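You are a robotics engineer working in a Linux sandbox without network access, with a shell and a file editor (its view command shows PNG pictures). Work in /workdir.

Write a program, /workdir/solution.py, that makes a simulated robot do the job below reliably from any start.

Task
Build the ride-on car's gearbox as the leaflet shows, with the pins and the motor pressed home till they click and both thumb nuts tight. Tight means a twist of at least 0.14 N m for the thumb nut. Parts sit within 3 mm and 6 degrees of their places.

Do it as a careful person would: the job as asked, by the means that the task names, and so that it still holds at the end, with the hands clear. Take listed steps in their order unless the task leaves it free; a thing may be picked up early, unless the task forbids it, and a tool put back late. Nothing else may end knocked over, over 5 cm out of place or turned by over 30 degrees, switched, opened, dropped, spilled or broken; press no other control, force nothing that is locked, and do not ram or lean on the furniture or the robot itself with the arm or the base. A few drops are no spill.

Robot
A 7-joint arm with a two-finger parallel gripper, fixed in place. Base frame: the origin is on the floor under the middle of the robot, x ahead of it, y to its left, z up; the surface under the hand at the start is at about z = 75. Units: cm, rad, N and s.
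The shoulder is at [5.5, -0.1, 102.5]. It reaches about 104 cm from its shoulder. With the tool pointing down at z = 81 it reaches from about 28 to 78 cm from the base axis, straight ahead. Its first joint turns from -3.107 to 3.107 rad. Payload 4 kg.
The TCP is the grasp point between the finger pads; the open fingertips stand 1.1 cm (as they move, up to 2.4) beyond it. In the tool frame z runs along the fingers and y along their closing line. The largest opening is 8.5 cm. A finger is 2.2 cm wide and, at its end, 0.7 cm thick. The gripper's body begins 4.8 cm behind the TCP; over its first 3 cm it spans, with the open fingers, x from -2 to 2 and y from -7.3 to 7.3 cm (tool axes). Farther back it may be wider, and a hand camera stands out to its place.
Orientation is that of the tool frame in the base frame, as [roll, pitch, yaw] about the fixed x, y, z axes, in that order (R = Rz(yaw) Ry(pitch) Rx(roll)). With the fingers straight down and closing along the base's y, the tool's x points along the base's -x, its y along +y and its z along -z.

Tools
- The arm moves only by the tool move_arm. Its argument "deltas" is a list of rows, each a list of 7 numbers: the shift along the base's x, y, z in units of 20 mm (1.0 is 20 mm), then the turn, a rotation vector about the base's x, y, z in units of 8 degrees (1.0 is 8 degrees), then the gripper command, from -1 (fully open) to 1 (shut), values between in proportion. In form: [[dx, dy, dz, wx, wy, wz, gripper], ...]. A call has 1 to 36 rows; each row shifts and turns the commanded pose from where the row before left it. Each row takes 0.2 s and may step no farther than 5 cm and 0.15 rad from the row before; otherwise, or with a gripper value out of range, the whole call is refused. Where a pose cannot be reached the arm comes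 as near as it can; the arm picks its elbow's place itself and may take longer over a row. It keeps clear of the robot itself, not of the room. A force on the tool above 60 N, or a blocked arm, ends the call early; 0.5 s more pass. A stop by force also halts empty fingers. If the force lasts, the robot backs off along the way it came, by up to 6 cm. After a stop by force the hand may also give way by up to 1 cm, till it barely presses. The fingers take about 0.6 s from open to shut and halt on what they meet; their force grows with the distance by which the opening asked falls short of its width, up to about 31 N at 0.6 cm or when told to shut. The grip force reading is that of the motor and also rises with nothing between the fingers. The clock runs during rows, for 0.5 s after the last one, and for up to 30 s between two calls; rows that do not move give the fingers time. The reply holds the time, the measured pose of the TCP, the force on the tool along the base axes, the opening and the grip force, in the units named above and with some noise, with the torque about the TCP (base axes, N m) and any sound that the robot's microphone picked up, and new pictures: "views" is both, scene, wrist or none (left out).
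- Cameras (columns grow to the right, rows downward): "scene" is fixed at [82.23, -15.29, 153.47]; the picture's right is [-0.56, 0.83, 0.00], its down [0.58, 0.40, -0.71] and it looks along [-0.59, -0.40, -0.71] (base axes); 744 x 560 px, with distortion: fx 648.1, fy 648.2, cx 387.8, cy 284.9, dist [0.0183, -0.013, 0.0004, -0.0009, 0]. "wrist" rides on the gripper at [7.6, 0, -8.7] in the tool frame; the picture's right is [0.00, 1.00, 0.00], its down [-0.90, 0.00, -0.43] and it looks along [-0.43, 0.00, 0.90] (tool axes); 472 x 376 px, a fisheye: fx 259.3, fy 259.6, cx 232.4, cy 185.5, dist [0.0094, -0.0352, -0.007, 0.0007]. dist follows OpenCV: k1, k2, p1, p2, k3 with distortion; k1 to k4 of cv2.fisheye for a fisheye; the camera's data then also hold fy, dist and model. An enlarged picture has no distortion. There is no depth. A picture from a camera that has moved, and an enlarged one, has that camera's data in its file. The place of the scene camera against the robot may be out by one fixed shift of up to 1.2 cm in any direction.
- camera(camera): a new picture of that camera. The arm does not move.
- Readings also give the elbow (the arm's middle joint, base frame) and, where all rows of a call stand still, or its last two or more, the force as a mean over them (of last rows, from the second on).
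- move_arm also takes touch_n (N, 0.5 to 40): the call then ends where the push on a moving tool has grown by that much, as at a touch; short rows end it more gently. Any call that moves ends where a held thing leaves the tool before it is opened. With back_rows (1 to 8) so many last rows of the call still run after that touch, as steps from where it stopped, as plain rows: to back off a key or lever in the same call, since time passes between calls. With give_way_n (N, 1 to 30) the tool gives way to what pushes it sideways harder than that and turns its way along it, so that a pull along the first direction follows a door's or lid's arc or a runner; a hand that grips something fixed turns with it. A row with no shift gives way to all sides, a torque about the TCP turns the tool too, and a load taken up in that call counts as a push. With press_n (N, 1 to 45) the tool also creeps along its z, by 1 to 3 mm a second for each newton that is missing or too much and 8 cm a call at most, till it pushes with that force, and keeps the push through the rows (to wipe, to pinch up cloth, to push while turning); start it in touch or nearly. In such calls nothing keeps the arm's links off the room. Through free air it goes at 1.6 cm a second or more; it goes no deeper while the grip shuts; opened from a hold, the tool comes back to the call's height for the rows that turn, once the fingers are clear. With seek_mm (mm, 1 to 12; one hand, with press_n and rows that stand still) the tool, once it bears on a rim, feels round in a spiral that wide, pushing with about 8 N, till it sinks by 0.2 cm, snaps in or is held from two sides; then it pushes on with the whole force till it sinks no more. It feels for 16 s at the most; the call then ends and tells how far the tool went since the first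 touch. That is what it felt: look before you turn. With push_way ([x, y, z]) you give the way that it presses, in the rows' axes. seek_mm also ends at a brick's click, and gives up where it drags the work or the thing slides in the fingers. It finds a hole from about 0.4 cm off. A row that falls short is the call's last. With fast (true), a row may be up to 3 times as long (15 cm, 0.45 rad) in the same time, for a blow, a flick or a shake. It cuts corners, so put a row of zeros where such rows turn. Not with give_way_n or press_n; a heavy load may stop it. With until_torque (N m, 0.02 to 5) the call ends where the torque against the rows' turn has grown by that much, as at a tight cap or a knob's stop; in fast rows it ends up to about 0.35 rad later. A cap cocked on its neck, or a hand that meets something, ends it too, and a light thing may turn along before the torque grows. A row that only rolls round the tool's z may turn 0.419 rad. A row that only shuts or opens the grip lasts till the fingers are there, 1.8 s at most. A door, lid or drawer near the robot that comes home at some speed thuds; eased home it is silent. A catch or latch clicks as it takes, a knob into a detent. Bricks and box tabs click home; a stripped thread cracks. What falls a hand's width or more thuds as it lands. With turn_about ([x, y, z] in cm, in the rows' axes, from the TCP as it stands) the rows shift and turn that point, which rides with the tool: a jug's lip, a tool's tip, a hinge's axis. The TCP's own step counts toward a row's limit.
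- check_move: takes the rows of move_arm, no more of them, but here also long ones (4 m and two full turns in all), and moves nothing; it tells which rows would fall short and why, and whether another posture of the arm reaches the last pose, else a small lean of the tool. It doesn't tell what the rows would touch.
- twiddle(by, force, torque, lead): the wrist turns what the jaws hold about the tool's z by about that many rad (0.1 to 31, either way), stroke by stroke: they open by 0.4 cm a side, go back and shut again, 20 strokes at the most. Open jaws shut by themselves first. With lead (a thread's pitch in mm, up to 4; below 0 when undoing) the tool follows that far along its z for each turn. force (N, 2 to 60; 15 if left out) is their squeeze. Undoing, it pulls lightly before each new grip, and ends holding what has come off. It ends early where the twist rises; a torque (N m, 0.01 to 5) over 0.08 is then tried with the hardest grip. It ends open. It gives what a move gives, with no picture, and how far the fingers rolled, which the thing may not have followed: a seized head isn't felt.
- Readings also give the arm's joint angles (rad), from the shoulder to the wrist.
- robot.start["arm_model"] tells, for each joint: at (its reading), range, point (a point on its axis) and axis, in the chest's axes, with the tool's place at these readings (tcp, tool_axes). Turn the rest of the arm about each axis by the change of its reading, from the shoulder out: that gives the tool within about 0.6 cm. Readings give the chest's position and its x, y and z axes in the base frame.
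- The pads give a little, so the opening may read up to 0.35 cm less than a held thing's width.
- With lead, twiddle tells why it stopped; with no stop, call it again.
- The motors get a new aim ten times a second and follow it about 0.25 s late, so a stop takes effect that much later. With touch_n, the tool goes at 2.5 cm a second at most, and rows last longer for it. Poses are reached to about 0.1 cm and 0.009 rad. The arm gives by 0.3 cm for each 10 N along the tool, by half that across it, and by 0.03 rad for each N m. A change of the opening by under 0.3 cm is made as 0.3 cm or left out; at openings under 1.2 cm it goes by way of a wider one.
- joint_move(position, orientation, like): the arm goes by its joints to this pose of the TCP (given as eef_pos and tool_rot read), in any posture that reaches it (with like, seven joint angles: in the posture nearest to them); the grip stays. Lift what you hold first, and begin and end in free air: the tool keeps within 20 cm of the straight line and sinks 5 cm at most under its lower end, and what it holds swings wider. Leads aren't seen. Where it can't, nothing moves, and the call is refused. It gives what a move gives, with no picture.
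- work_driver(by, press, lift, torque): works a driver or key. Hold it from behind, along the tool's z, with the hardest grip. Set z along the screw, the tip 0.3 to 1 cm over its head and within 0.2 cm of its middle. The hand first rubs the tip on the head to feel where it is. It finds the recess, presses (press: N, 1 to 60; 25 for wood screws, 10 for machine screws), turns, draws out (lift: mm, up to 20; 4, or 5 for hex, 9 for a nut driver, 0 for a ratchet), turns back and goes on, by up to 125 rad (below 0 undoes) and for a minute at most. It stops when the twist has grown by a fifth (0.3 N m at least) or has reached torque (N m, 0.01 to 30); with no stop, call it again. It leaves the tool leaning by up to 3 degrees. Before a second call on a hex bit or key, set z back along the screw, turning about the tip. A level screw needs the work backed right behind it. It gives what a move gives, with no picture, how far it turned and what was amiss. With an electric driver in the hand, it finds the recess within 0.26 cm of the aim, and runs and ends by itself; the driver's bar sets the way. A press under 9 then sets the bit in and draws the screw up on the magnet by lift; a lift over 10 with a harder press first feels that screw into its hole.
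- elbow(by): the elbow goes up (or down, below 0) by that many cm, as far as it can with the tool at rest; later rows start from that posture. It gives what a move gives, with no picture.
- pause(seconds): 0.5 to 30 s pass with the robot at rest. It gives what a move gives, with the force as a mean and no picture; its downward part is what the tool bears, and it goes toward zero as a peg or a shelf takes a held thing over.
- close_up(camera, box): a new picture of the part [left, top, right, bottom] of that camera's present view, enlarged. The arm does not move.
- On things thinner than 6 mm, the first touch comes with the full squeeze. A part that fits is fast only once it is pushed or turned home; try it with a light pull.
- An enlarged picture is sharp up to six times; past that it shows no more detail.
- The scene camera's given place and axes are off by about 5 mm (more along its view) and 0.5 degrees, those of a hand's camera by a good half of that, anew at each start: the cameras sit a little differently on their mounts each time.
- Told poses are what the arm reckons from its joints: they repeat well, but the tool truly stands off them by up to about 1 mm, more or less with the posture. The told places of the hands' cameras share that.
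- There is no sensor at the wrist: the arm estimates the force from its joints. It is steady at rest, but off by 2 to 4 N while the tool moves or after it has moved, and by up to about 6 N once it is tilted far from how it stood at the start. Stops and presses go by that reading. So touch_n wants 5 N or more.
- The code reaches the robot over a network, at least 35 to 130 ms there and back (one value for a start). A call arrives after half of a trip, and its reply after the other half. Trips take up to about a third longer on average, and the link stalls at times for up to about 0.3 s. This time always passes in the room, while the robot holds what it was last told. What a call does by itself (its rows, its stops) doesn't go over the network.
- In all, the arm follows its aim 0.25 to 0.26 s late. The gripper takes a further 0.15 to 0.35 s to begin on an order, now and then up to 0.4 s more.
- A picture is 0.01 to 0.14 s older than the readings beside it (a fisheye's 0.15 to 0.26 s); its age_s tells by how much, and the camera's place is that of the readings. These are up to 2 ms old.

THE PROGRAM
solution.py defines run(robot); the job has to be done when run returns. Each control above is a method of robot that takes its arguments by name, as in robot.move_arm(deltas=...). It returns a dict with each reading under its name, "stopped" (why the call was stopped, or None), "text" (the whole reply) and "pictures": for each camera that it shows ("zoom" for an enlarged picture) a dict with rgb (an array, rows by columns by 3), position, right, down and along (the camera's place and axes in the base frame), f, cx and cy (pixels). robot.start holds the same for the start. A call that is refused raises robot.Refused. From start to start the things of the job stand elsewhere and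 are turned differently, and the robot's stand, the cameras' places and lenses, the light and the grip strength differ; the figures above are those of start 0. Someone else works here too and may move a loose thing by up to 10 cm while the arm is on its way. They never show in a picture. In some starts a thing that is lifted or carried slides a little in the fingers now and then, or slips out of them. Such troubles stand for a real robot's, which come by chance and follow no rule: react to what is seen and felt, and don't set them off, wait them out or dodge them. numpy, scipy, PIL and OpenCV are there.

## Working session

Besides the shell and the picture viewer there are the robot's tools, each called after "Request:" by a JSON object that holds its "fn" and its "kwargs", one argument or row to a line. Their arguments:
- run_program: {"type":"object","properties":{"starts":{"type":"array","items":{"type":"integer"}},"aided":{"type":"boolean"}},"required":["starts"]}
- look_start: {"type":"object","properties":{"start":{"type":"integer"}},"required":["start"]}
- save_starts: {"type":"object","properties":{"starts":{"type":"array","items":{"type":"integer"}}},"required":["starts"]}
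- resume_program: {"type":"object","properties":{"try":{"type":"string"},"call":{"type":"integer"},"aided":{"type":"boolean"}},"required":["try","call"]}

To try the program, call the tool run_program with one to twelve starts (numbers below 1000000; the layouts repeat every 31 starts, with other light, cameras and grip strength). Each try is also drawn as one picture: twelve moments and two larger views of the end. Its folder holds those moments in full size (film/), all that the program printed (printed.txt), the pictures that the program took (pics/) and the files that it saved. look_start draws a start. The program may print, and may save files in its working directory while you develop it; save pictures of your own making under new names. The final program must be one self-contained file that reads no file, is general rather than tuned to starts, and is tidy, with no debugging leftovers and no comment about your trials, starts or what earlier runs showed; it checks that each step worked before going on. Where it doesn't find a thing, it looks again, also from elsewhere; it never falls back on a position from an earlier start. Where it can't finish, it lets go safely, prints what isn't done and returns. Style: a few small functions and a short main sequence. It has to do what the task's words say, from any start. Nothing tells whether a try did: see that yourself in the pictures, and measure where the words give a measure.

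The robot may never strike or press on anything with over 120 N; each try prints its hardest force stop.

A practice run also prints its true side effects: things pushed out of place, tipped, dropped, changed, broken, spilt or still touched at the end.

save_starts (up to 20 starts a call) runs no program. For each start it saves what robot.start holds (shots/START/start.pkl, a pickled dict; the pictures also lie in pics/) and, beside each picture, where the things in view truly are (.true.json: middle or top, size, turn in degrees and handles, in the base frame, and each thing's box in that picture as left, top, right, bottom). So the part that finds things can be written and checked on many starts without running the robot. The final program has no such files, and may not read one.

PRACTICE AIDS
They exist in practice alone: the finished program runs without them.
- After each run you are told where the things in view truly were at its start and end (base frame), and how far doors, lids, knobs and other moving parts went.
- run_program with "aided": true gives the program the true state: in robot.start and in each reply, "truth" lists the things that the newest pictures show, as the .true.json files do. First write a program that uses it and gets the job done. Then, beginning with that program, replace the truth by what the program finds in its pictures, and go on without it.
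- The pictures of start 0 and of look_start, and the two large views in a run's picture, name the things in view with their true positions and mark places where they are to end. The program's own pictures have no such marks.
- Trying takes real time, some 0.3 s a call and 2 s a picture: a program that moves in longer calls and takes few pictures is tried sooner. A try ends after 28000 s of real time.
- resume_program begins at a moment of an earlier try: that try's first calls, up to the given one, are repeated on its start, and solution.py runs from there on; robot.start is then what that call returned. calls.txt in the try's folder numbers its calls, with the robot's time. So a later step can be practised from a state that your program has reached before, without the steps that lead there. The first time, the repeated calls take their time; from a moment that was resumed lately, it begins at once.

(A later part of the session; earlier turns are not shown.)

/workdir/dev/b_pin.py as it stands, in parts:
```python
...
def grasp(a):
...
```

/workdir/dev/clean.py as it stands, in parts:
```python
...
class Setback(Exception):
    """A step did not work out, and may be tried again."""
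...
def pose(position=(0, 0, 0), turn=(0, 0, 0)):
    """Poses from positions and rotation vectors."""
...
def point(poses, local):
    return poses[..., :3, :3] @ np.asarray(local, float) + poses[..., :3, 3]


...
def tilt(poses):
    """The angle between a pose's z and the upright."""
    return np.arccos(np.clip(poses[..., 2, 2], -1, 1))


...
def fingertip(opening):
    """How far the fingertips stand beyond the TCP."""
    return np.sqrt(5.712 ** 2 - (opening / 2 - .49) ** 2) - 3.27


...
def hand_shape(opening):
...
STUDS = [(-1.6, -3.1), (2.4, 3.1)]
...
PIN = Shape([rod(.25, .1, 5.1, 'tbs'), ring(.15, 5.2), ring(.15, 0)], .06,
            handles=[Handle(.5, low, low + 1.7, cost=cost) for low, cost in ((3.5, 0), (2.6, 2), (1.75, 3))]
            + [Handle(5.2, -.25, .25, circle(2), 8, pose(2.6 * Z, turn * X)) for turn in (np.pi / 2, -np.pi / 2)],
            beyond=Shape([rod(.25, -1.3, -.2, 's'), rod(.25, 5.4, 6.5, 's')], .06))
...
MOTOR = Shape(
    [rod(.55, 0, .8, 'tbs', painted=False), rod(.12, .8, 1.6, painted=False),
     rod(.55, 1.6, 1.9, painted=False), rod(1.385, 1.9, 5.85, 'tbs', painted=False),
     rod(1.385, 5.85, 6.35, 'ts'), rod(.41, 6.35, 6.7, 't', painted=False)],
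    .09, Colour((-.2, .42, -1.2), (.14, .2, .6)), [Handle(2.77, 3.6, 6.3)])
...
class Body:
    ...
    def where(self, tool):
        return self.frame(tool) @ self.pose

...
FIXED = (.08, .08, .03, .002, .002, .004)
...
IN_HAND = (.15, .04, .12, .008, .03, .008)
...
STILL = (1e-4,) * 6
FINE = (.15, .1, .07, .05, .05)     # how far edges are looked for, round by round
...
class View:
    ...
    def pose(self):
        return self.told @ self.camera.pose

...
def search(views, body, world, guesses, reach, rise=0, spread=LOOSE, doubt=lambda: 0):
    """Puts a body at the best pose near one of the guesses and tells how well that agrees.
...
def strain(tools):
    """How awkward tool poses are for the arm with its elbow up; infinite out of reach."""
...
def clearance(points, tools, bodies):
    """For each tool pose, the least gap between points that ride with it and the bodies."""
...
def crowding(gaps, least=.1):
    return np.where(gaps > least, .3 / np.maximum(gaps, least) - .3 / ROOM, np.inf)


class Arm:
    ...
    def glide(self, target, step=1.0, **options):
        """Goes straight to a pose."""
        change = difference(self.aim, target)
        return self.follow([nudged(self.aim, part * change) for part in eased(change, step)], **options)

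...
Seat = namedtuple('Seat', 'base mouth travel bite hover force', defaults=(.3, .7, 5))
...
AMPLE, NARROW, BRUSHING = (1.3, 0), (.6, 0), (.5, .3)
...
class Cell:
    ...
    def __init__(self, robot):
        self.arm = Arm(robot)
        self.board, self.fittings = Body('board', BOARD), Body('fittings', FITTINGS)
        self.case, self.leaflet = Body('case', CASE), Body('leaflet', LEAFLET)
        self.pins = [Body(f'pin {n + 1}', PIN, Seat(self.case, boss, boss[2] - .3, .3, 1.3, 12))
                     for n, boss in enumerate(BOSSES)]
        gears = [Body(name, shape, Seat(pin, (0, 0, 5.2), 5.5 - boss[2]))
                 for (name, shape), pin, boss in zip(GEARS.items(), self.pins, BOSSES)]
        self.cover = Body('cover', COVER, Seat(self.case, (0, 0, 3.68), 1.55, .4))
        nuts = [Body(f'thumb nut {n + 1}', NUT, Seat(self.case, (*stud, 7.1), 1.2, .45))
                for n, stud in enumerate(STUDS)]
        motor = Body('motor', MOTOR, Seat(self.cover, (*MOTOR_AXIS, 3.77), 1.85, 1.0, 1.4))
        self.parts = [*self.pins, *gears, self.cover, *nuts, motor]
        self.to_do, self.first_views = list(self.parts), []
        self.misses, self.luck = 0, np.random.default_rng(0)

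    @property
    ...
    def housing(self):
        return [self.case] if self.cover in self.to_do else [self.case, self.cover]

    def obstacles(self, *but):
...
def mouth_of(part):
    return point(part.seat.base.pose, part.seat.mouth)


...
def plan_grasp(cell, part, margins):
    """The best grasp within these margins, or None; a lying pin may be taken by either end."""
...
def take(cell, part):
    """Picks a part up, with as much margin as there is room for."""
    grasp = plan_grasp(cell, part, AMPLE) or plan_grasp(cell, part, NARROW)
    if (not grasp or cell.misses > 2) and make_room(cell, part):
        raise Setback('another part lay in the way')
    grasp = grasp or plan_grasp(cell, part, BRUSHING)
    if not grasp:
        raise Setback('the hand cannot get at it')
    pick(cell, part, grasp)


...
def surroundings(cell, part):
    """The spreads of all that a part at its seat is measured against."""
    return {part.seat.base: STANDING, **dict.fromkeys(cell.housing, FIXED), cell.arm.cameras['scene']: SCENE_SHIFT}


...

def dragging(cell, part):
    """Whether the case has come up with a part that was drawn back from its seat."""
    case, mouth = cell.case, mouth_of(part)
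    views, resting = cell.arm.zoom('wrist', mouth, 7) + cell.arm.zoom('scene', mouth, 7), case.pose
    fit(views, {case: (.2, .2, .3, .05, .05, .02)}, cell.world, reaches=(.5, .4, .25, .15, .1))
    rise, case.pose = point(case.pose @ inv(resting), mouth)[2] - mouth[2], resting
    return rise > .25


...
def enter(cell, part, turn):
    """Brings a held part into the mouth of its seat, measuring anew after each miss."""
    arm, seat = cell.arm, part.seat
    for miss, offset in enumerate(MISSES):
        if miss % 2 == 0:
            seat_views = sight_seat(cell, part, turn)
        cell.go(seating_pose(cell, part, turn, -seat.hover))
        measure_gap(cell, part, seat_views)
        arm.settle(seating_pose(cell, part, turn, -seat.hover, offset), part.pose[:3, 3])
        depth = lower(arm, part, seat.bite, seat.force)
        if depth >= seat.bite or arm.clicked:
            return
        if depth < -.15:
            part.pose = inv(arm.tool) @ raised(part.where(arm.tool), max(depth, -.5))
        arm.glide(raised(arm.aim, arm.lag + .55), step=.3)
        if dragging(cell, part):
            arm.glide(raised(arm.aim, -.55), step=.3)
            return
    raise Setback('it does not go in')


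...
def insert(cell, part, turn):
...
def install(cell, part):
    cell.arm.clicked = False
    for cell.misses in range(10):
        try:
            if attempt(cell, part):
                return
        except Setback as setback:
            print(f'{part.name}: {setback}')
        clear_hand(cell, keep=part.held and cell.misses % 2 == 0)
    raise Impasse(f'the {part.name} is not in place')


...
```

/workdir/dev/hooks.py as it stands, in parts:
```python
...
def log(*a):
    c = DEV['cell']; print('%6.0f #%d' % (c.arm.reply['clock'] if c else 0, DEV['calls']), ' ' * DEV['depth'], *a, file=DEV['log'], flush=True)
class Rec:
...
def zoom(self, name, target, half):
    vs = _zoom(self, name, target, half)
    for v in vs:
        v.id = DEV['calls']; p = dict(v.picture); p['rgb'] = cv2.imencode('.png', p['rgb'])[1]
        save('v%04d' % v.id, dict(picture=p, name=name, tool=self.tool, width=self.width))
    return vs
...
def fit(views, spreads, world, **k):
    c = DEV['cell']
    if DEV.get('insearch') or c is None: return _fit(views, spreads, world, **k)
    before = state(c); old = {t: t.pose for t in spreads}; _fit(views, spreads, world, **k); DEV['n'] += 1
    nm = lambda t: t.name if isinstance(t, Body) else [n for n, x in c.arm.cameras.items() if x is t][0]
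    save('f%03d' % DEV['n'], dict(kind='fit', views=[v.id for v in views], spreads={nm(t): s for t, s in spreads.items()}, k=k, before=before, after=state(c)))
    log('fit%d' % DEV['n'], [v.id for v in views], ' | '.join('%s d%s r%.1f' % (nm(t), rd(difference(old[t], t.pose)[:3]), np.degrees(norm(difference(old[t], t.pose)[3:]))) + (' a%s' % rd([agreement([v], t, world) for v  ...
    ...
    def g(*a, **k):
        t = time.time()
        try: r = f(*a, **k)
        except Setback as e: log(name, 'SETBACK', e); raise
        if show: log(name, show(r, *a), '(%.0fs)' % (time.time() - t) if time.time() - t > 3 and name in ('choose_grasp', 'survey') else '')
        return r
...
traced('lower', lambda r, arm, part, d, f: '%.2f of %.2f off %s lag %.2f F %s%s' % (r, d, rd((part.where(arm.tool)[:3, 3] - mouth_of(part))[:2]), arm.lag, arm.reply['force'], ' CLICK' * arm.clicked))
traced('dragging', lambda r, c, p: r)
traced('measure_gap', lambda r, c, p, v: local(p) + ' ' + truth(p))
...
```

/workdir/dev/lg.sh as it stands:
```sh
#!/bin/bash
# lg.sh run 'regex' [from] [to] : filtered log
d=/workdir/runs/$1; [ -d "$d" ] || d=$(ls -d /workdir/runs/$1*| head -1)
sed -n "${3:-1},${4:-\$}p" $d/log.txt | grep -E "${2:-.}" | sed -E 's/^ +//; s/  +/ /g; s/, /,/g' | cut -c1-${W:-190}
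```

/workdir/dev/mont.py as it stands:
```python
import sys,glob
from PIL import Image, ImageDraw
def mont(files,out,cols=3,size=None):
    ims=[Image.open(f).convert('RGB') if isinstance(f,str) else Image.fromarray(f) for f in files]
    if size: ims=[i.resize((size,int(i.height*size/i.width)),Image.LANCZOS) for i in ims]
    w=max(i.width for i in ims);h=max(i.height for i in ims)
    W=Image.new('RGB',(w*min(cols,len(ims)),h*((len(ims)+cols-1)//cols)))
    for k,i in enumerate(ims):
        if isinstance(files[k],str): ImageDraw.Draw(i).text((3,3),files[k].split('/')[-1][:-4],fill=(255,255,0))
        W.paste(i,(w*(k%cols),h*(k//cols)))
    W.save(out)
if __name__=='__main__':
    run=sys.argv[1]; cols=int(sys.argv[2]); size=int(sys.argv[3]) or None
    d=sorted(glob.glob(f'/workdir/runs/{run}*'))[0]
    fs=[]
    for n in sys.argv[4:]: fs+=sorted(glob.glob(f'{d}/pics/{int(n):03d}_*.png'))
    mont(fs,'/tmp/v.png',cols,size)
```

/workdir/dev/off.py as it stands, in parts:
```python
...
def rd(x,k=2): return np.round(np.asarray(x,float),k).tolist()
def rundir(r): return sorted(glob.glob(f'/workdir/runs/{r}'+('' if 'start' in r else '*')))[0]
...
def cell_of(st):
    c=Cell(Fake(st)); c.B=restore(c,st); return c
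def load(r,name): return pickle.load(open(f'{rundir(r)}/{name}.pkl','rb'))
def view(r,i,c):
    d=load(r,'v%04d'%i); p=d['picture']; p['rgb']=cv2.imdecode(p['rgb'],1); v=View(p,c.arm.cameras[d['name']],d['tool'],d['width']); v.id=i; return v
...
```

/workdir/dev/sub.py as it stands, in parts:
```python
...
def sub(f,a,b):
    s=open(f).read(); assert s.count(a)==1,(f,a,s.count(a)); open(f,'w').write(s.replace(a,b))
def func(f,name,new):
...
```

```bash
cd /workdir; sed -n 312,436p dev/src/4_job.py; grep -n "luck\|housing" dev/src/*.py dev/*hook*.py 2>/dev/null
```

```text
    tiles = apply(cell.board.pose, grid(np.arange(-36, 37, 9), np.arange(-12, 16, 9), [0]))
    for close in (False, True):
        for tile in sorted(tiles, key=lambda tile: norm(tile - last)):
            part.pose = None
            shown = look(cell, tile, 30, 11, sides=(-8, 8), slant=.1) if close else facing(views, tile)
            if examine(cell, part, shown, tile, [6.4, 2]) > (FOUND if close else PLAIN):
                yield part.pose


def find(cell, part):
    """Looks for a part till a close inspection bears it out; tells whether one did."""
    for part.pose in whereabouts(cell, part):
        if part.pose is not None and inspect(cell, part):
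            return True
    part.pose = None
    return False


# ---------------------------------------------------------------- choosing grasps

def pad_fit(handle, leans):
    """Shifts of the pads against a handle's middle, and for each lean how poorly they hold it."""
    across, depth = grid(np.arange(-1, 1.01, .2), np.arange(-.4, 1.6, .05)).T
    length = handle.high - handle.low
    line = np.linspace(-length / 2, length / 2, 40)[:, None, None]
    x, z = line * np.sin(leans)[:, None] - across, -line * np.cos(leans)[:, None] - depth
    held = np.mean((abs(x) < 1.08) & (z < 0) & (z > -3.7), 0)
    cost = 3 * (1 - held) + .6 * abs(across) + .5 * abs(depth - length / 2)
    return np.c_[across, 0 * across, depth - fingertip(handle.width)], np.where(held * length > .22, cost, np.inf)


def grasps(cell, part, play):
    """The grasps, as tool poses in the part's frame, that the arm can make where it lies."""
    leans, found, skin = np.radians(np.arange(-174, 181, 6)), [], apply(part.pose, part.shape.skin)
    neighbours = [body for body in cell.obstacles(part, cell.board) if body.distance(skin).min() < 1]
    for handle in part.shape.handles:
        shifts, pad_cost = pad_fit(handle, leans)
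        half, tip = (handle.width + play) / 2, fingertip(handle.width)
        fingers = grid([-1.1, 0, 1.1], [-half - .7, -half, half, half + .7], tip - np.arange(0, 2.1, .5))
        tips = grid([-1.1, 1.1], [-half - .7, 0, half + .7], [tip])
        middle = handle.frame @ pose((handle.low + handle.high) / 2 * Z)
        frames = middle @ about(Z, handle.headings)[:, None] @ DOWN @ about(Y, leans)
        gaps = part.shape.distance(apply(frames[0, :, None] @ pose(shifts), fingers)).min(-1)
        pad_cost[gaps < .13] = np.inf
        slant = np.pi - tilt(part.pose @ frames)
        nearest = part.pose @ frames @ pose(shifts[pad_cost.argmin(1)])
        usable = (slant < 1.1) & np.isfinite(strain(nearest) + pad_cost.min(1))
        for heading, lean in zip(*np.nonzero(usable)):
            tools = frames[heading, lean] @ pose(shifts)
            cost = pad_cost[lean] + crowding(clearance(tips, part.pose @ tools, neighbours))
            cost[clearance(tips, part.pose @ tools, [cell.board]) < .02] = np.inf
            found.append(Grasp(tools[cost.argmin()], handle.width, 2 * half, cost.min() + handle.cost
                               + 2.5 * abs(leans[lean]) + .6 * slant[heading, lean] ** 2))
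    return [grasp for grasp in found if np.isfinite(grasp.cost)]


def approach_cost(cell, part, grasp, brush):
    """What it costs to come in to a grasp and to lift the part from there."""
    hand, tool = hand_shape(round(grasp.opening, 1)).skin, part.pose @ grasp.tool
    tools = np.r_[tool @ pose(np.outer([0, -2, -4], Z)), [raised(tool, 3)]]
    tips, others = hand[hand[:, 2] > fingertip(grasp.opening) - .5], cell.obstacles(part, cell.board)
    gaps = np.minimum(clearance(hand, tools, others) + brush, clearance(tips, tools, others))
    body = clearance(hand[hand[:, 2] < -1.5], tools[:1], [part, cell.board])
    return (strain(tools) + crowding(np.minimum(gaps, body - .3))).max()


def best_seating(cell, part, held, width):
    """The cost and the turn about the upright of the best way to bring a held part home."""
    turns = about(Z, circle(24) if part.shape.symmetric else circle(1))
    tools, hand = home_of(cell, part) @ turns @ inv(held), hand_shape(round(min(width + .8, 8.5), 1)).skin
    gaps = np.minimum(*clearance(hand, raised(tools, [[0], [2]]), cell.obstacles(part)))
    scene = cell.arm.eye('scene', None)[:3, 3] - mouth_of(part)
    facing = np.cos(heading_of(tools[:, :3, 0]) - heading_of(scene))
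    cost = strain(raised(tools, [[0], [8]])).max(0) + crowding(gaps) + .8 * np.maximum(facing + .4, 0)
    return cost.min(), turns[cost.argmin()]


def choose_grasp(cell, part, play, brush):
    """The best grasp from which the part can go in, else the best to set it down anew with."""
    best, seatings = Grasp(None, 0, 0, np.inf), {}
    for grasp in sorted(grasps(cell, part, play), key=lambda grasp: grasp.cost):
        held = inv(grasp.tool)
        kind = tuple(held[:3, 2 * part.shape.symmetric:].round(2).flat)
        if grasp.cost > best.cost:
            break
        if kind not in seatings:
            seatings[kind] = min(best_seating(cell, part, held, grasp.width)[0], 6)
        cost = grasp.cost + seatings[kind] + cell.luck.random() * cell.misses / 3
        if cost < best.cost:
            grasp = grasp._replace(cost=cost + approach_cost(cell, part, grasp, brush))
            best = min(best, grasp, key=lambda grasp: grasp.cost)
    return best


def plan_grasp(cell, part, margins):
    """The best grasp within these margins, or None; a lying pin may be taken by either end."""
    ends, options = [part.pose], []
    if part.shape is PIN and tilt(part.pose) > .8:
        ends.append(part.pose @ pose(2 * PIN.centre) @ DOWN)
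    for part.pose in ends:
        options.append((choose_grasp(cell, part, *margins), part.pose))
    grasp, part.pose = min(options, key=lambda option: option[0].cost)
    return None if grasp.tool is None else grasp


# ---------------------------------------------------------------- handling

def pick(cell, part, grasp):
    """Grips and lifts a part, after a last look at whether it is still there."""
    arm = cell.arm
    arm.opening = grasp.opening
    cell.go(part.pose @ grasp.tool @ pose(-4 * Z))
    views = arm.zoom('wrist', part.centre, part.shape.radius + 1)
    fit(views, {part: (.15, .15, .04, .01, .01, .01)}, cell.world)
    if agreement(views, part, cell.world) < FAINT:
        raise Setback('it is no longer there')
    target = part.pose @ grasp.tool
    arm.glide(target, step=.45, touch_n=7)
    if norm(arm.tool[:3, 3] - target[:3, 3]) > .3:
        raise Setback('the fingers met something')
    arm.grip(0)
    if not .88 * grasp.width - .2 < arm.width < grasp.width + .3:
        raise Setback('the fingers missed it')
    slip = (inv(arm.tool) @ target)[:3, 3] * [1, 0, 1]
    part.pose, part.held, arm.load = pose(slip) @ inv(grasp.tool), True, part
dev/src/4_job.py:31:        self.misses, self.luck = 0, np.random.default_rng(0)
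dev/src/4_job.py:39:    def housing(self):
dev/src/4_job.py:399:        cost = grasp.cost + seatings[kind] + cell.luck.random() * cell.misses / 3
dev/src/4_job.py:551:    fit(views, {**dict.fromkeys(cell.housing, STILL), camera: SCENE_SHIFT}, cell.world)
dev/src/4_job.py:552:    if views and agreement(views, cell.housing[-1], cell.world) > .1:
dev/src/4_job.py:560:    return {part.seat.base: STANDING, **dict.fromkeys(cell.housing, FIXED), cell.arm.cameras['scene']: SCENE_SHIFT}
```

```bash
cd /workdir; cat dev/sub.py; cat dev/build.py; cat dev/off.py; ls dev | head -100; nproc
```

```text
V='/workdir/dev/src/2_vision.py'; M='/workdir/dev/src/1_models.py'; A='/workdir/dev/src/3_arm.py'; J='/workdir/dev/src/4_job.py'; H='/workdir/dev/hooks.py'
def sub(f,a,b):
    s=open(f).read(); assert s.count(a)==1,(f,a,s.count(a)); open(f,'w').write(s.replace(a,b))
def func(f,name,new):
    "replace a top-level def/class (or an indented method if new starts with spaces)"
    import re
    s=open(f).read(); ind=re.match(' *',new).group()
    m=re.search(r'^%s(def|class) %s\b.*?(?=^ {0,%d}[^\s)]|\Z)'%(ind,name,len(ind)),s[:],re.S|re.M) 
    i=m.start(); rest=s[i:].split('\n'); n=1
    while n<len(rest) and (not rest[n].strip() or rest[n].startswith(ind+' ')): n+=1
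    while not rest[n-1].strip(): n-=1
    tail='\n'.join(rest[n:])
    s=s[:i]+(new.rstrip('\n')+'\n'+tail if new.strip() else tail.lstrip('\n')); open(f,'w').write(s)
import sys,glob
src=''.join(open(f).read() for f in sorted(glob.glob('/workdir/dev/src/*.py')))
open('/workdir/dev/clean.py','w').write(src)
opt=dict(a.split('=') for a in sys.argv[1:] if '=' in a)
if 'final' not in sys.argv: src+='\nOPT = %r\n'%opt+open('/workdir/dev/hooks.py').read()+(open('/workdir/dev/'+opt['extra']).read() if 'extra' in opt else '')
open('/workdir/solution.py','w').write(src); compile(src,'s','exec')
"offline helpers"
import sys,glob,pickle,os,time,numpy as np,cv2
os.system('cat /workdir/dev/src/*.py > /workdir/dev/clean.py')
sys.path[:0]=['/workdir/dev','/workdir']
from clean import *
import clean
from mont import mont
_h=open('/workdir/dev/hooks.py').read(); exec(_h[_h.index('def state'):_h.index('def save')])
def rd(x,k=2): return np.round(np.asarray(x,float),k).tolist()
def rundir(r): return sorted(glob.glob(f'/workdir/runs/{r}'+('' if 'start' in r else '*')))[0]
class Fake:
    def __init__(s,st): s.start={**st['reply'],'pictures':st['lenses']}
def cell_of(st):
    c=Cell(Fake(st)); c.B=restore(c,st); return c
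def load(r,name): return pickle.load(open(f'{rundir(r)}/{name}.pkl','rb'))
def view(r,i,c):
    d=load(r,'v%04d'%i); p=d['picture']; p['rgb']=cv2.imdecode(p['rgb'],1); v=View(p,c.arm.cameras[d['name']],d['tool'],d['width']); v.id=i; return v
def draw(v,bodies,world,crop=None):
    im=v.picture['rgb'].copy()
    for b,col in zip(bodies,[(255,0,255),(0,255,255),(255,255,0)]*9):
        if b.pose is None: continue
        T=b.where(v.tool); l,n=v.edges(b.shape,T,[w for w in world if w is not b])
        for p in v.project(apply(T,l))[0] if len(l) else []: cv2.circle(im,tuple(np.round(p*16).astype(int)),11,col,-1,cv2.LINE_AA,4)
    if crop:
        (u,),(s,)=v.project(point(bodies[0].where(v.tool),bodies[0].shape.centre)); h=int(crop/s); im=cv2.getRectSubPix(im,(2*h,2*h),tuple(map(float,u))); im=cv2.resize(im,(472,472))
    h,w=im.shape[:2]
    return im if w==472 else cv2.resize(im[:,(w-h)//2:(w+h)//2],(472,472),interpolation=cv2.INTER_AREA)
def show(r,n,when='after',crop=None):
    f=load(r,'f%03d'%n); c=cell_of(f[when]); bs=[c.B[k] for k in (f['spreads'] if f['kind']=='fit' else [f['body']]) if k in c.B]
    return [draw(view(r,i,c),bs,c.world,crop) for i in f['views']]
if __name__=='__main__':
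    ims=[]; 
    for a in sys.argv[3:]:
        if 'start' in a: r=a
        else: ims+=show(r,int(a))
    mont(ims,'/tmp/v.png',int(sys.argv[1]),int(sys.argv[2]) or None)
a_hold.py
b_chk.py
b_col.py
b_cov.py
b_find.py
b_floor.py
b_gap.py
b_grasp.py
b_hold.py
b_hue.py
b_insp.py
b_mot.py
b_pin.py
b_rec.py
b_stud.py
b_surv.py
b_t3.py
b_tight.py
build.py
clean.py
e1.py
e2.py
e3.py
e4.py
e5.py
e6.py
e7.py
g_case.py
g_cover.py
g_cover2.py
g_fix.py
g_mot.py
g_parts.py
geo.py
he14.pkl
hooks.py
lg.sh
lib0.py
mont.py
off.py
src
src_019
src_025
src_027
src_032
sub.py
t_a.py
t_b.py
t_c.py
t_spot.py
v_pin.py
x_data.py
x_drop.py
x_one.py
x_pin.py
x_pin2.py
x_probe.py
x_settle.py
2
```

```bash
cd /workdir; python3 - <<'E'
import sys; sys.path.insert(0,'/workdir/dev')
from sub import *
sub(J,"""Seat(self.case, (*stud, 7.1), 1.2, .45))""","""Seat(self.cover, (*stud, 4.97), 1.2, .45))""")
sub(J,"""        self.to_do, self.first_views = list(self.parts), []
        self.misses, self.luck = 0, np.random.default_rng(0)
""","""        self.to_do, self.first_views, self.failed_grasps = list(self.parts), [], []
""")
sub(J,"""        return [self.case] if self.cover in self.to_do else [self.case, self.cover]
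""","""        \"\"\"The part of the gearbox that shows best from above.\"\"\"
        return self.case if self.cover in self.to_do else self.cover
""")
sub(J,"{**dict.fromkeys(cell.housing, STILL), camera","{cell.housing: STILL, camera")
sub(J,"cell.housing[-1]","cell.housing")
sub(J,"**dict.fromkeys(cell.housing, FIXED)","cell.housing: FIXED")
func(J,'dragging','''def dragging(cell, part):
    """Whether the gearbox has come up with a part that was drawn back from its seat."""
    housing, mouth = cell.housing, mouth_of(part)
    views, before = cell.arm.zoom('wrist', mouth, 7) + cell.arm.zoom('scene', mouth, 7), housing.pose
    fit(views, {housing: (.2, .2, .3, .05, .05, .02)}, cell.world, reaches=(.5, .4, .25, .15, .1))
    rise, housing.pose = point(housing.pose @ inv(before), mouth)[2] - mouth[2], before
    return rise > .25
''')
sub(J,"        if dragging(cell, part):","        if part.shape in (PIN, MOTOR) and dragging(cell, part):")
sub(J,"""    return (strain(tools) + crowding(np.minimum(gaps, body - .3))).max()
""","""    shanks = clearance(hand[hand[:, 2] < fingertip(grasp.opening) - .9], tools[:1], [cell.board])
    failures = sum(norm(abs(inv(failed) @ tool) - pose()) < .7 for failed in cell.failed_grasps)
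    return (strain(tools) + crowding(np.minimum(gaps, body - .3)) + 2 * (shanks < .3)).max() + 2 * failures
""")
sub(J,"seatings[kind] + cell.luck.random() * cell.misses / 3","seatings[kind]")
sub(J,"""    target = part.pose @ grasp.tool
    arm.glide(target, step=.45, touch_n=7)
""","""    target = part.pose @ grasp.tool
    cell.failed_grasps.append(target)
    arm.glide(target, step=.45, touch_n=7)
""")
sub(J,"""        raise Setback('the fingers missed it')
""","""        raise Setback('the fingers missed it')
    cell.failed_grasps.clear()
""")
sub(J,"(not grasp or cell.misses > 2)","(not grasp or len(cell.failed_grasps) > 2)")
sub(J,"for cell.misses in range(10):","for miss in range(10):")
sub(J,"part.held and cell.misses % 2 == 0","part.held and miss % 2 == 0")
E
grep -n "misses\|luck" dev/src/*.py dev/hooks.py; cat dev/hooks.py; cat dev/b_stud.py; W=150 dev/lg.sh 032_start109 'choose_grasp|pick|=====|SETBACK' | tail -40
```

```text
dev/src/2_vision.py:78:        misses = (chroma(log) - self.camera.wood - colour.mean) / colour.spread
dev/src/2_vision.py:79:        return np.exp(-.5 * np.sum(misses ** 2, -1)).astype(np.float32)
dev/src/2_vision.py:194:    """Weighted misses of matched edge points, and their derivatives by the free poses."""
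dev/src/2_vision.py:199:    misses = np.sum((targets - pixels) * normals, 1) * scale
dev/src/2_vision.py:209:    weights = (variance * (1 + (misses / tolerance) ** 2) ** 2) ** -.5
dev/src/2_vision.py:210:    return np.c_[rows.reshape(len(points), 6 * len(free)), misses] * weights[:, None]


# ================= dev hooks =================
import re, os, sys, time, pickle, functools, traceback
DEV = dict(t0=time.time(), calls=0, n=0, cell=None, truth={}, depth=0)
def rd(x, k=2): return np.round(np.asarray(x, float), k).tolist()
def log(*a):
    c = DEV['cell']; print('%6.0f #%d' % (c.arm.reply['clock'] if c else 0, DEV['calls']), ' ' * DEV['depth'], *a, file=DEV['log'], flush=True)
class Rec:
    def __init__(s, r): s.r = r; s.start = r.start; s.Refused = r.Refused
    def __getattr__(s, n):
        def f(**k):
            DEV['calls'] += 1
            if DEV['cell'] and (DEV['cell'].arm.reply['clock'] > float(OPT.get('clock', 2800)) or time.time() - DEV['t0'] > float(OPT.get('real', 4800))): raise SystemError('dev cap')
            fault = False; load = DEV['cell'] and DEV['cell'].arm.load
            if n == 'move_arm' and load and 'drop' in OPT and re.search(OPT['drop'], load.name) and len(k['deltas']) > 11 and 'touch_n' not in k and load.name not in DEV.setdefault('dropped', []):
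                DEV['dropped'].append(load.name); rng = DEV.setdefault('rng', np.random.default_rng(int(s.start['pictures']['scene']['rgb'].sum()) if s.start['pictures'] else 1))
                if rng.random() < float(OPT.get('p', 1)):
                    rows = k['deltas'] + [[0] * 6 + [1]] * 6; i = int(rng.integers(0, len(k['deltas']) - 1)); g = 1 - min(DEV['cell'].arm.width + 1.5, 8.5) / 4.25
                    k['deltas'] = (rows[:i] + [row[:6] + [g] for row in rows[i:i + 6]])[:36]; fault = True; log('PRACTICE DROP', load.name, i, 'of', len(rows) - 6)
            try: r = getattr(s.r, n)(**k)
            except s.Refused as e: log('REFUSED', n, e); raise
            if fault: r['stopped'] = 'the held thing left the tool'
            if 'truth' in r:
                for name in {t['name'] for t in r['truth']}: DEV['truth'][name] = (DEV['calls'], [t for t in r['truth'] if t['name'] == name])
                print(DEV['calls'], [(t['name'], t.get('centre'), t.get('tilt'), t.get('yaw')) for t in r['truth']], file=DEV['tf'], flush=True)
            if n != 'close_up':
                ex = [l for l in r['text'].split('\n') if l and not l.startswith(("joints allow", 'clock', 'eef_pos', 'tool_rot', 'force:', 'wrist_torque', 'grip_width', 'grasp_force', 'joint ang', 'elbow', 'chest', 'mean force'))]
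                print('%6.0f #%d' % (r['clock'], DEV['calls']), n, len(k.get('deltas', [])), r['eef_pos'], 'F', r['force'], 'w', r['grip_width'], 'q', rd(r['joint angles'], 1), ex, file=DEV['raw'], flush=True)
                for l in ex:
                    if 'as much as was ask' not in l and 'strokes' not in l: log('!', l[:230])
            return r
        return f
def state(cell):
    return dict(bodies={b.name: (None if b.pose is None else b.pose.copy(), b.held) for b in [cell.board, cell.fittings, cell.case, cell.leaflet] + cell.parts},
                cams={n: (c.pose.copy(), c.wood.copy()) for n, c in cell.arm.cameras.items()}, first=[v.id for v in cell.first_views], todo=[p.name for p in cell.to_do], aim=cell.arm.aim, opening=cell.arm.opening, lenses={n: {**l, 'rgb': np.zeros(l['rgb'].shape[:2] + (0,))} for n, l in cell.arm.lenses.items()}, reply={k: v for k, v in cell.arm.reply.items() if k != 'pictures'})
def restore(cell, st):
    B = {b.name: b for b in [cell.board, cell.fittings, cell.case, cell.leaflet] + cell.parts}
    for n, (p, h) in st['bodies'].items():
        B[n].pose, B[n].held = p, h
        if h: cell.arm.load = B[n]
    for n, (p, w) in st['cams'].items(): cell.arm.cameras[n].pose, cell.arm.cameras[n].wood = p, w
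    cell.to_do = [B[n] for n in st['todo']]; cell.arm.aim = st['aim']; cell.arm.opening = st['opening']; cell.arm.lenses = st['lenses']
    return B
def save(name, obj):
    pickle.dump(obj, open(name + '.pkl', 'wb'))
_zoom = Arm.zoom
def zoom(self, name, target, half):
    vs = _zoom(self, name, target, half)
    for v in vs:
        v.id = DEV['calls']; p = dict(v.picture); p['rgb'] = cv2.imencode('.png', p['rgb'])[1]
        save('v%04d' % v.id, dict(picture=p, name=name, tool=self.tool, width=self.width))
    return vs
Arm.zoom = zoom
_follow = Arm.follow
def follow(self, path, hold=1, **k):
    r = _follow(self, path, hold, **k); print('       dev', rd(difference(self.aim, self.tool)[:3]), rd(np.degrees(difference(self.aim, self.tool)[3:]), 1), file=DEV['raw'], flush=True); return r
Arm.follow = follow
def local(b):
    c = DEV['cell']
    if b.pose is None: return 'None'
    if b.held: return 'hand %s ax %s' % (rd(b.pose[:3, 3]), rd(b.pose[:3, 2], 3))
    T = b.pose if b is c.case or c.case.pose is None else inv(c.case.pose) @ b.pose
    return '%s t%.1f y%.1f' % (rd(T[:3, 3]), np.degrees(tilt(T)), np.degrees(heading_of(T[:, 0] if not b.shape.symmetric or b.seat is None else T[:, 2])))
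def truth(b):
    c = DEV['cell']; key = ''.join(x for x in b.name if not x.isdigit()).strip(); T = [(n, t) for k, (n, ts) in DEV['truth'].items() if k.endswith(key) for t in ts if 'centre' in t]
    if not T or b.pose is None: return ''
    W = b.where(c.arm.tool); m = point(W, b.shape.centre); n, t = min(T, key=lambda x: norm(x[1]['centre'] - m))
    return 'ERR@%d %s tilt %.0f/%s' % (n, rd(m - t['centre'], 1), np.degrees(tilt(W)), t.get('tilt'))
_fit = fit
def fit(views, spreads, world, **k):
    c = DEV['cell']
    if DEV.get('insearch') or c is None: return _fit(views, spreads, world, **k)
    before = state(c); old = {t: t.pose for t in spreads}; _fit(views, spreads, world, **k); DEV['n'] += 1
    nm = lambda t: t.name if isinstance(t, Body) else [n for n, x in c.arm.cameras.items() if x is t][0]
    save('f%03d' % DEV['n'], dict(kind='fit', views=[v.id for v in views], spreads={nm(t): s for t, s in spreads.items()}, k=k, before=before, after=state(c)))
    log('fit%d' % DEV['n'], [v.id for v in views], ' | '.join('%s d%s r%.1f' % (nm(t), rd(difference(old[t], t.pose)[:3]), np.degrees(norm(difference(old[t], t.pose)[3:]))) + (' a%s' % rd([agreement([v], t, world) for v in views]) if isinstance(t, Body) and t.shape is not BOARD else '') for t in spreads))
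_search = search
def search(views, body, world, guesses, reach, rise=0, spread=LOOSE, doubt=lambda: 0):
    c = DEV['cell']; before = state(c); DEV['insearch'] = 1; t = time.time()
    try: s = _search(views, body, world, guesses, reach, rise, spread, doubt)
    finally: DEV['insearch'] = 0
    DEV['n'] += 1
    save('f%03d' % DEV['n'], dict(kind='search', views=[v.id for v in views], body=body.name, guesses=guesses, reach=reach, rise=rise, k={}, change=isinstance(views[0], Change), before=before, after=state(c), score=s))
    log('search%d' % DEV['n'], body.name, [v.id for v in views], 'score %.2f' % s, local(body), '%.1fs' % (time.time() - t))
    return s
def traced(name, show=None):
    f = globals()[name]
    def g(*a, **k):
        t = time.time()
        try: r = f(*a, **k)
        except Setback as e: log(name, 'SETBACK', e); raise
        if show: log(name, show(r, *a), '(%.0fs)' % (time.time() - t) if time.time() - t > 3 and name in ('choose_grasp', 'survey') else '')
        return r
    globals()[name] = g
def gtxt(r, cell, part, *m):
    if r.tool is None: return 'none'
    T = part.pose @ r.tool
    return str(m) + '%s cost %.2f lean %.0f slant %.0f w %.1f at %s twist %.0f' % (part.name, r.cost, np.degrees(np.pi - tilt(r.tool)), np.degrees(np.pi - tilt(T)), r.width, rd(r.tool[:3, 3]), np.degrees(posture(T)[6]))
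traced('choose_grasp', gtxt)
traced('lower', lambda r, arm, part, d, f: '%.2f of %.2f off %s lag %.2f F %s%s' % (r, d, rd((part.where(arm.tool)[:3, 3] - mouth_of(part))[:2]), arm.lag, arm.reply['force'], ' CLICK' * arm.clicked))
traced('dragging', lambda r, c, p: r)
traced('measure_gap', lambda r, c, p, v: local(p) + ' ' + truth(p))
traced('inspect', lambda r, c, p, *a: '%s %s %s %s' % (r, p.name, local(p), truth(p)))
traced('check', lambda r, c, p: '%s left %.2f off %s' % (local(p), p.seat.travel - depth_of(p, None), rd((p.pose[:3, 3] - mouth_of(p))[:2])) + ' ' + truth(p))
traced('make_room', lambda r, c, p: r)
traced('pick', lambda r, c, p, g: 'w %.2f %s' % (c.arm.width, local(p)))
traced('leads', lambda r, c, v, p: p.name + ' ' + str([(round(float(s), 2), rd(point(inv(c.case.pose), x)[:2], 0)) for s, x in r]))
traced('set_down', lambda r, c, p: local(p))
traced('measure_case', lambda r, c: '%s %s he %s' % (r, local(c.case), rd(difference(np.eye(4), c.arm.cameras['wrist'].pose), 3)))
traced('survey', lambda r, c, v, p: p.name + ' ' + str([None if x is None else rd(point(inv(c.case.pose), x[:3, 3]), 0) for x in r[:4]]))
traced('attempt', lambda r, c, p: '%s %s' % (p.name, 'HOME' if r else 'not home'))
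_install = install
def install(cell, part):
    save('s_%s' % part.name.replace(' ', ''), state(cell)); log('=====', part.name)
    if part.name == OPT.get('stop'): raise Setback('dev stop')
    _install(cell, part)
_Cell = Cell
def Cell(robot):
    if OPT.get('resume'): robot.start = {**robot.start, 'pictures': {}}
    DEV['cell'] = _Cell(robot); return DEV['cell']
_prepare = prepare
def prepare(cell):
    if OPT.get('resume'):
        OPT['resume'] = min(OPT['resume'].split(','), key=lambda f: norm(np.subtract(pickle.load(open(f, 'rb'))['reply']['eef_pos'], cell.arm.reply['eef_pos'])))
        st = pickle.load(open(OPT['resume'], 'rb')); restore(cell, st); log('resumed', OPT['resume'])
        for i in st.get('first', []):
            d = pickle.load(open(os.path.dirname(OPT['resume']) + '/v%04d.pkl' % i, 'rb')); d['picture']['rgb'] = cv2.imdecode(d['picture']['rgb'], 1)
            cell.first_views.append(View(d['picture'], cell.arm.cameras['wrist'], d['tool'], d['width'])); cell.first_views[-1].id = i
    else: _prepare(cell)
_run = run
def run(robot):
    DEV['log'] = open('log.txt', 'w'); DEV['raw'] = open('raw.txt', 'w'); DEV['tf'] = open('truth.txt', 'w'); t = time.time()
    try: _run(Rec(robot))
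    except Exception: log(traceback.format_exc()); raise
    finally: log('end, real %.0f s' % (time.time() - t), 'TODO', [p.name for p in DEV['cell'].to_do]); save('s_end', state(DEV['cell']))
from off import *
import re
rows=[]
for d in sorted(glob.glob('/workdir/runs/0[23][267]_start*')):
    if not re.search('/(026|027|032)_',d): continue
    r=os.path.basename(d); name=None; out=[]
    for l in open(d+'/log.txt'):
        l=re.sub(r' +',' ',l).replace(', ',',')
        m=re.search(r' fit(\d+) ',l)
        if m: n=int(m.group(1))
        m=re.search(r'===== (.*?) *$',l)
        if m: name=m.group(1)
        m=re.search(r'lower (\S+) of 0.45 off (\[.*?\])',l)
        if m and 'nut' in name:
            st=load(r,'f%03d'%n)['after']['bodies']; k=int(name[-1])-1
            a=point(st['case'][0],(*STUDS[k],7.1)); b=point(st['cover'][0],(*STUDS[k],7.1-2.13)); off=np.array(eval(m.group(2)))
            ok=float(m.group(1))>=.45; rows.append((ok,norm((a-b)[:2]),norm(off),norm(off+(a-b)[:2]),(a-b)[2]))
            out.append('%d%s%.2f'%(k+1,'+' if ok else '-',norm((a-b)[:2])))
    print(r[:3],r[9:],' '.join(out))
R=np.array(rows)
for ok in (1,0): print(ok,(R[:,0]==ok).sum(),np.round(np.percentile(R[R[:,0]==ok,1:],[10,50,90],axis=0),2).T.tolist())
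420 #195 pick w 2.01 hand [-0.05,-0.0,3.44] ax [0.105,0.0,-0.995] 
447 #215 ===== blue gear
469 #223 choose_grasp (1.3,0)blue gear cost 1.66 lean 0 slant 0 w 1.3 at [0.0,0.0,4.29] twist -65 (9s)
490 #228 pick w 1.28 hand [-0.02,-0.0,4.32] ax [0.0,0.0,-1.0] 
523 #257 ===== orange gear
540 #263 choose_grasp (1.3,0)orange gear cost 1.07 lean 0 slant 0 w 1.3 at [-0.0,0.0,4.29] twist -6 (14s)
564 #268 pick w 1.24 hand [-0.0,-0.0,4.21] ax [0.0,0.0,-1.0] 
593 #293 ===== green gear
611 #300 choose_grasp (1.3,0)green gear cost 1.30 lean 0 slant 15 w 1.3 at [-0.0,-0.0,4.29] twist -16 (7s)
634 #305 pick w 1.24 hand [0.04,-0.0,4.24] ax [0.0,0.0,-1.0] 
664 #331 ===== cover
678 #337 choose_grasp (1.3,0)cover cost 3.21 lean 18 slant 18 w 1.2 at [-0.63,0.0,6.42] twist 151 (5s)
701 #342 pick w 1.21 hand [2.59,-0.0,5.89] ax [-0.309,0.0,-0.951] 
702 #343 attempt SETBACK it slipped out of the fingers
722 #353 choose_grasp (1.3,0)cover cost 3.33 lean 18 slant 18 w 1.2 at [-0.63,0.0,6.42] twist 149 
745 #359 pick w 1.21 hand [2.55,-0.0,5.95] ax [-0.309,0.0,-0.951] 
785 #387 ===== thumb nut 1
801 #394 choose_grasp (1.3,0)thumb nut 1 cost 2.83 lean 24 slant 24 w 2.2 at [-0.43,0.0,2.75] twist -5 (3s)
814 #397 pick SETBACK the fingers met something
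814 #397 attempt SETBACK the fingers met something
837 #408 choose_grasp (1.3,0)thumb nut 1 cost 3.01 lean 24 slant 24 w 2.2 at [-0.41,0.0,2.71] twist -1 
851 #412 pick SETBACK the fingers met something
851 #412 attempt SETBACK the fingers met something
874 #423 choose_grasp (1.3,0)thumb nut 1 cost 3.21 lean 24 slant 24 w 2.2 at [-0.43,0.0,2.75] twist -3 
888 #426 pick SETBACK the fingers met something
888 #426 attempt SETBACK the fingers met something
911 #437 choose_grasp (1.3,0)thumb nut 1 cost 3.25 lean 30 slant 30 w 2.2 at [-0.42,0.11,2.76] twist -17 
923 #440 pick SETBACK the fingers met something
923 #440 attempt SETBACK the fingers met something
945 #451 choose_grasp (1.3,0)thumb nut 1 cost 3.30 lean 30 slant 30 w 2.2 at [-0.63,0.0,2.7] twist 1 (4s)
960 #455 pick SETBACK the fingers met something
960 #455 attempt SETBACK the fingers met something
983 #466 choose_grasp (1.3,0)thumb nut 1 cost 3.44 lean 30 slant 30 w 2.2 at [-0.61,-0.16,2.7] twist 12 
1000 #471 pick w 2.16 hand [-0.77,-0.0,2.68] ax [0.5,0.0,-0.866] 
1241 #527 ===== thumb nut 2
1256 #533 choose_grasp (1.3,0)thumb nut 2 cost 0.88 lean 0 slant 0 w 2.2 at [-0.0,0.0,2.66] twist -6 
1273 #538 pick w 2.16 hand [-0.04,-0.0,2.64] ax [0.0,0.0,-1.0] 
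1511 #593 ===== motor
1529 #599 choose_grasp (1.3,0)motor cost 0.45 lean 0 slant 0 w 2.8 at [-0.0,0.0,5.92] twist -3 
1548 #604 pick w 2.81 hand [0.04,-0.0,5.86] ax [-0.0,0.0,-1.0] 
```

```bash
cd /workdir/dev; grep -n "#39[3-7] " ../runs/032_start109/log.txt | cut -c1-170; cat > /tmp/t.py <<'E'
from off import *
import re
r='032_start109'
n=[int(m.group(1)) for l in open(rundir(r)+'/log.txt') if '#394 ' in l for m in [re.search(r' fit(\d+) ',l)] if m][-1]
c=cell_of(load(r,'f%03d'%n)['after']); p=c.B['thumb nut 1']
print(rd(point(inv(c.board.pose),p.pose[:3,3])))
for i in range(4):
    t=time.time(); g=plan_grasp(c,p,AMPLE); T=p.pose@g.tool
    hand=hand_shape(round(g.opening,1)).skin
    print('cost %.2f lean %.0f'%(g.cost,np.degrees(np.pi-tilt(g.tool))),rd(g.tool[:3,3]),'y',rd((inv(c.board.pose)@T)[:3,1]),'z',rd((inv(c.board.pose)@T)[:3,2]),'shank',rd(clearance(hand[hand[:,2]<fingertip(g.opening)-.9],T[None],[c.board])),'%.0fs'%(time.time()-t))
    c.failed_grasps.append(T)
E
OMP_NUM_THREADS=1 PYTHONPATH=. python3 /tmp/t.py
```

```text
263:   801 #394  search150 thumb nut 1 [389, 392, 394] score 1.65 [-35.35, 1.62, -1.58] t0.3 y138.2 7.3s
264:   801 #394  fit151 [389, 392, 394] thumb nut 1 d[0.02, -0.01, 0.0] r1.6 a[1.49, 1.77, 1.67]
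265:   801 #394  fit152 [389, 392, 394] thumb nut 1 d[0.0, -0.0, 0.0] r0.0 a[1.48, 1.77, 1.69]
266:   801 #394  inspect True thumb nut 1 [-35.35, 1.63, -1.57] t0.1 y-135.3  
267:   801 #394  choose_grasp (1.3, 0)thumb nut 1 cost 2.83 lean 24 slant 24 w 2.2 at [-0.43, 0.0, 2.75] twist -5 (3s)
268:   811 #396  fit153 [396] thumb nut 1 d[0.0, 0.03, 0.0] r0.0 a[1.55]
269:   814 #397  pick SETBACK the fingers met something
270:   814 #397  attempt SETBACK the fingers met somethingTraceback (most recent call last):
  File "/tmp/t.py", line 1, in <module>
    from off import *
  File "/workdir/dev/off.py", line 2, in <module>
    import sys,glob,pickle,os,time,numpy as np,cv2
ModuleNotFoundError: No module named 'cv2'
```

```bash
cd /workdir/dev; cp /tmp/t.py t_d.py; OMP_NUM_THREADS=1 python3 t_d.py
```

```text
[-35.36, 1.56, -1.45]
cost 3.09 lean 24 [-0.37, -0.22, 2.75] y [0.33, 0.95, -0.0] z [-0.38, 0.13, -0.91] shank [0.51] 2s
cost 4.70 lean 42 [-0.59, -0.59, 2.62] y [0.07, 1.0, -0.0] z [-0.67, 0.05, -0.74] shank [0.71] 3s
cost 4.76 lean 24 [-0.43, 0.0, 2.75] y [0.76, 0.66, -0.0] z [-0.27, 0.31, -0.91] shank [-0.11] 3s
cost 5.09 lean 24 [-0.37, -0.22, 2.75] y [0.33, 0.95, -0.0] z [-0.38, 0.13, -0.91] shank [0.51] 4s
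```

```bash
cd /workdir/dev; cat > t_e.py <<'E'
from off import *
import re
for r in sys.argv[1:]:
    name=None; fits=[]
    for l in open(rundir(r)+'/log.txt'):
        l=re.sub(r' +',' ',l).replace(', ',',')
        m=re.search(r' fit(\d+) ',l)
        if m: n=int(m.group(1))
        m=re.search(r'===== (.*?) *$',l)
        if m: name=m.group(1)
        if 'measure_gap' in l: g=n
        m=re.search(r'lower (\S+) of (0.45|1.00) off (\[.*?\])',l)
        if m and name and ('nut' in name or name=='motor'):
            f=load(r,'f%03d'%g); c0=cell_of(f['after']); c=cell_of(f['before']); p=c.B[name]
            vs=[view(r,i,c) for i in f['views']]
            fit(vs,{p:IN_HAND,**surroundings(c,p)},c.world,reaches=FINE)
            tool=vs[-1].tool; p0=c0.B[name]
            m0=point(c0.case.pose,(*STUDS[int(name[-1])-1],7.1)) if 'nut' in name else mouth_of(p0)
            old=p0.where(tool)[:3,3]-m0; new=p.where(tool)[:3,3]-mouth_of(p)
            print(r[9:],name[-5:],'depth',m.group(1),'aim change',rd(old-new))
E
export OMP_NUM_THREADS=1; (python3 t_e.py 032_start104 032_start102 032_start103 032_start105 032_start107 > /tmp/a.txt &  python3 t_e.py 032_start108 032_start109 032_start110 032_start111 032_start112 032_start113 > /tmp/b.txt; wait); cat /tmp/a.txt /tmp/b.txt
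```

```text
104 nut 1 depth 0.06 aim change [-0.21, -0.12, 0.03]
104 nut 1 depth 0.07 aim change [-0.2, -0.12, 0.04]
104 nut 1 depth 0.12 aim change [-0.25, -0.11, 0.03]
104 nut 1 depth 0.03 aim change [-0.32, -0.11, 0.04]
104 nut 1 depth 0.51 aim change [-0.3, -0.09, 0.04]
104 nut 2 depth 0.12 aim change [0.07, -0.23, -0.03]
104 nut 2 depth 0.16 aim change [0.08, -0.23, -0.07]
104 nut 2 depth 0.08 aim change [-0.05, -0.3, -0.04]
104 nut 2 depth 0.05 aim change [-0.07, -0.32, 0.01]
104 nut 2 depth 0.06 aim change [-0.06, -0.32, 0.01]
104 nut 2 depth 0.05 aim change [-0.06, -0.32, 0.01]
102 nut 1 depth 0.48 aim change [0.01, -0.01, -0.06]
102 nut 2 depth 0.53 aim change [0.06, 0.04, 0.12]
102 motor depth 1.11 aim change [0.0, -0.0, 0.0]
103 nut 1 depth 0.46 aim change [0.01, 0.02, 0.07]
103 nut 2 depth 0.49 aim change [-0.02, 0.05, 0.06]
103 motor depth 1.00 aim change [0.0, -0.0, 0.0]
105 nut 1 depth 0.47 aim change [-0.05, 0.01, 0.07]
105 nut 2 depth 0.53 aim change [0.01, -0.02, 0.12]
105 motor depth 1.06 aim change [-0.0, 0.0, 0.0]
107 nut 1 depth 0.49 aim change [-0.02, -0.0, 0.05]
107 nut 2 depth 0.56 aim change [-0.1, 0.04, -0.2]
107 motor depth 1.05 aim change [-0.0, -0.0, 0.0]
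108 nut 1 depth 0.56 aim change [0.02, 0.05, 0.17]
108 nut 2 depth 0.52 aim change [0.03, -0.0, 0.15]
108 motor depth 1.07 aim change [-0.0, -0.0, -0.0]
109 nut 1 depth 0.58 aim change [0.0, -0.01, 0.04]
109 nut 2 depth 0.49 aim change [0.06, -0.03, 0.07]
109 motor depth 1.07 aim change [-0.0, -0.0, 0.0]
110 nut 1 depth 0.25 aim change [0.02, -0.01, -0.01]
110 nut 1 depth 0.34 aim change [-0.01, 0.0, 0.03]
110 nut 1 depth 0.27 aim change [-0.01, -0.0, 0.02]
110 nut 1 depth 0.25 aim change [-0.01, -0.0, 0.02]
110 nut 1 depth 0.34 aim change [0.03, -0.0, -0.0]
110 nut 1 depth 0.61 aim change [-0.03, 0.03, 0.04]
110 nut 2 depth 0.49 aim change [0.0, -0.02, -0.05]
110 motor depth 1.08 aim change [0.0, 0.0, -0.0]
111 nut 1 depth 0.57 aim change [-0.06, 0.06, -0.02]
111 nut 2 depth 0.47 aim change [-0.06, 0.04, -0.02]
111 motor depth 1.13 aim change [0.0, -0.0, 0.0]
112 nut 1 depth 0.56 aim change [-0.04, -0.01, 0.05]
112 nut 2 depth 0.53 aim change [0.03, 0.01, 0.01]
112 motor depth 1.01 aim change [0.0, 0.0, 0.01]
113 nut 1 depth 0.54 aim change [0.0, 0.0, -0.01]
113 nut 2 depth 0.51 aim change [0.06, -0.0, 0.06]
113 motor depth 1.04 aim change [0.0, 0.0, 0.0]
```

```bash
cd /workdir/dev; cat > t_f.py <<'E'
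from off import *
import re
rows=[]
for d in sorted(glob.glob('/workdir/runs/0[23][267]_start*')):
    if not re.search('/(026|027|032)_',d): continue
    r=os.path.basename(d); name=None
    for l in open(d+'/log.txt'):
        l=re.sub(r' +',' ',l).replace(', ',',')
        m=re.search(r' fit(\d+) ',l)
        if m: n=int(m.group(1))
        m=re.search(r'===== (.*?) *$',l)
        if m: name=m.group(1)
        m=re.search(r'check .* left (\S+) off',l)
        if m and 'nut' in name:
            st=load(r,'f%03d'%n)['after']['bodies']; k=int(name[-1])-1
            a=point(st['case'][0],(*STUDS[k],7.1)); b=point(st['cover'][0],(*STUDS[k],4.97)); p=st[name][0][:3,3]
            rows.append((float(m.group(1)),norm((p-a)[:2]),norm((p-b)[:2]),1.2-(b-p)[2]))
R=np.array(rows)
for sel in (R[:,0]>.2,R[:,0]<=.2):
    print(sel.sum()); print(np.round(np.percentile(R[sel],[0,10,50,90,100],axis=0),2))
E
OMP_NUM_THREADS=1 python3 t_f.py
```

```text
57
[[0.26 0.   0.   0.31]
 [0.34 0.01 0.01 0.35]
 [0.42 0.03 0.04 0.38]
 [0.47 0.09 0.1  0.45]
 [0.52 0.16 0.19 0.47]]
56
[[-0.18  0.01  0.   -0.18]
 [-0.14  0.02  0.03 -0.14]
 [-0.06  0.05  0.07 -0.09]
 [-0.02  0.1   0.1  -0.03]
 [ 0.04  0.18  0.12  0.01]]
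```

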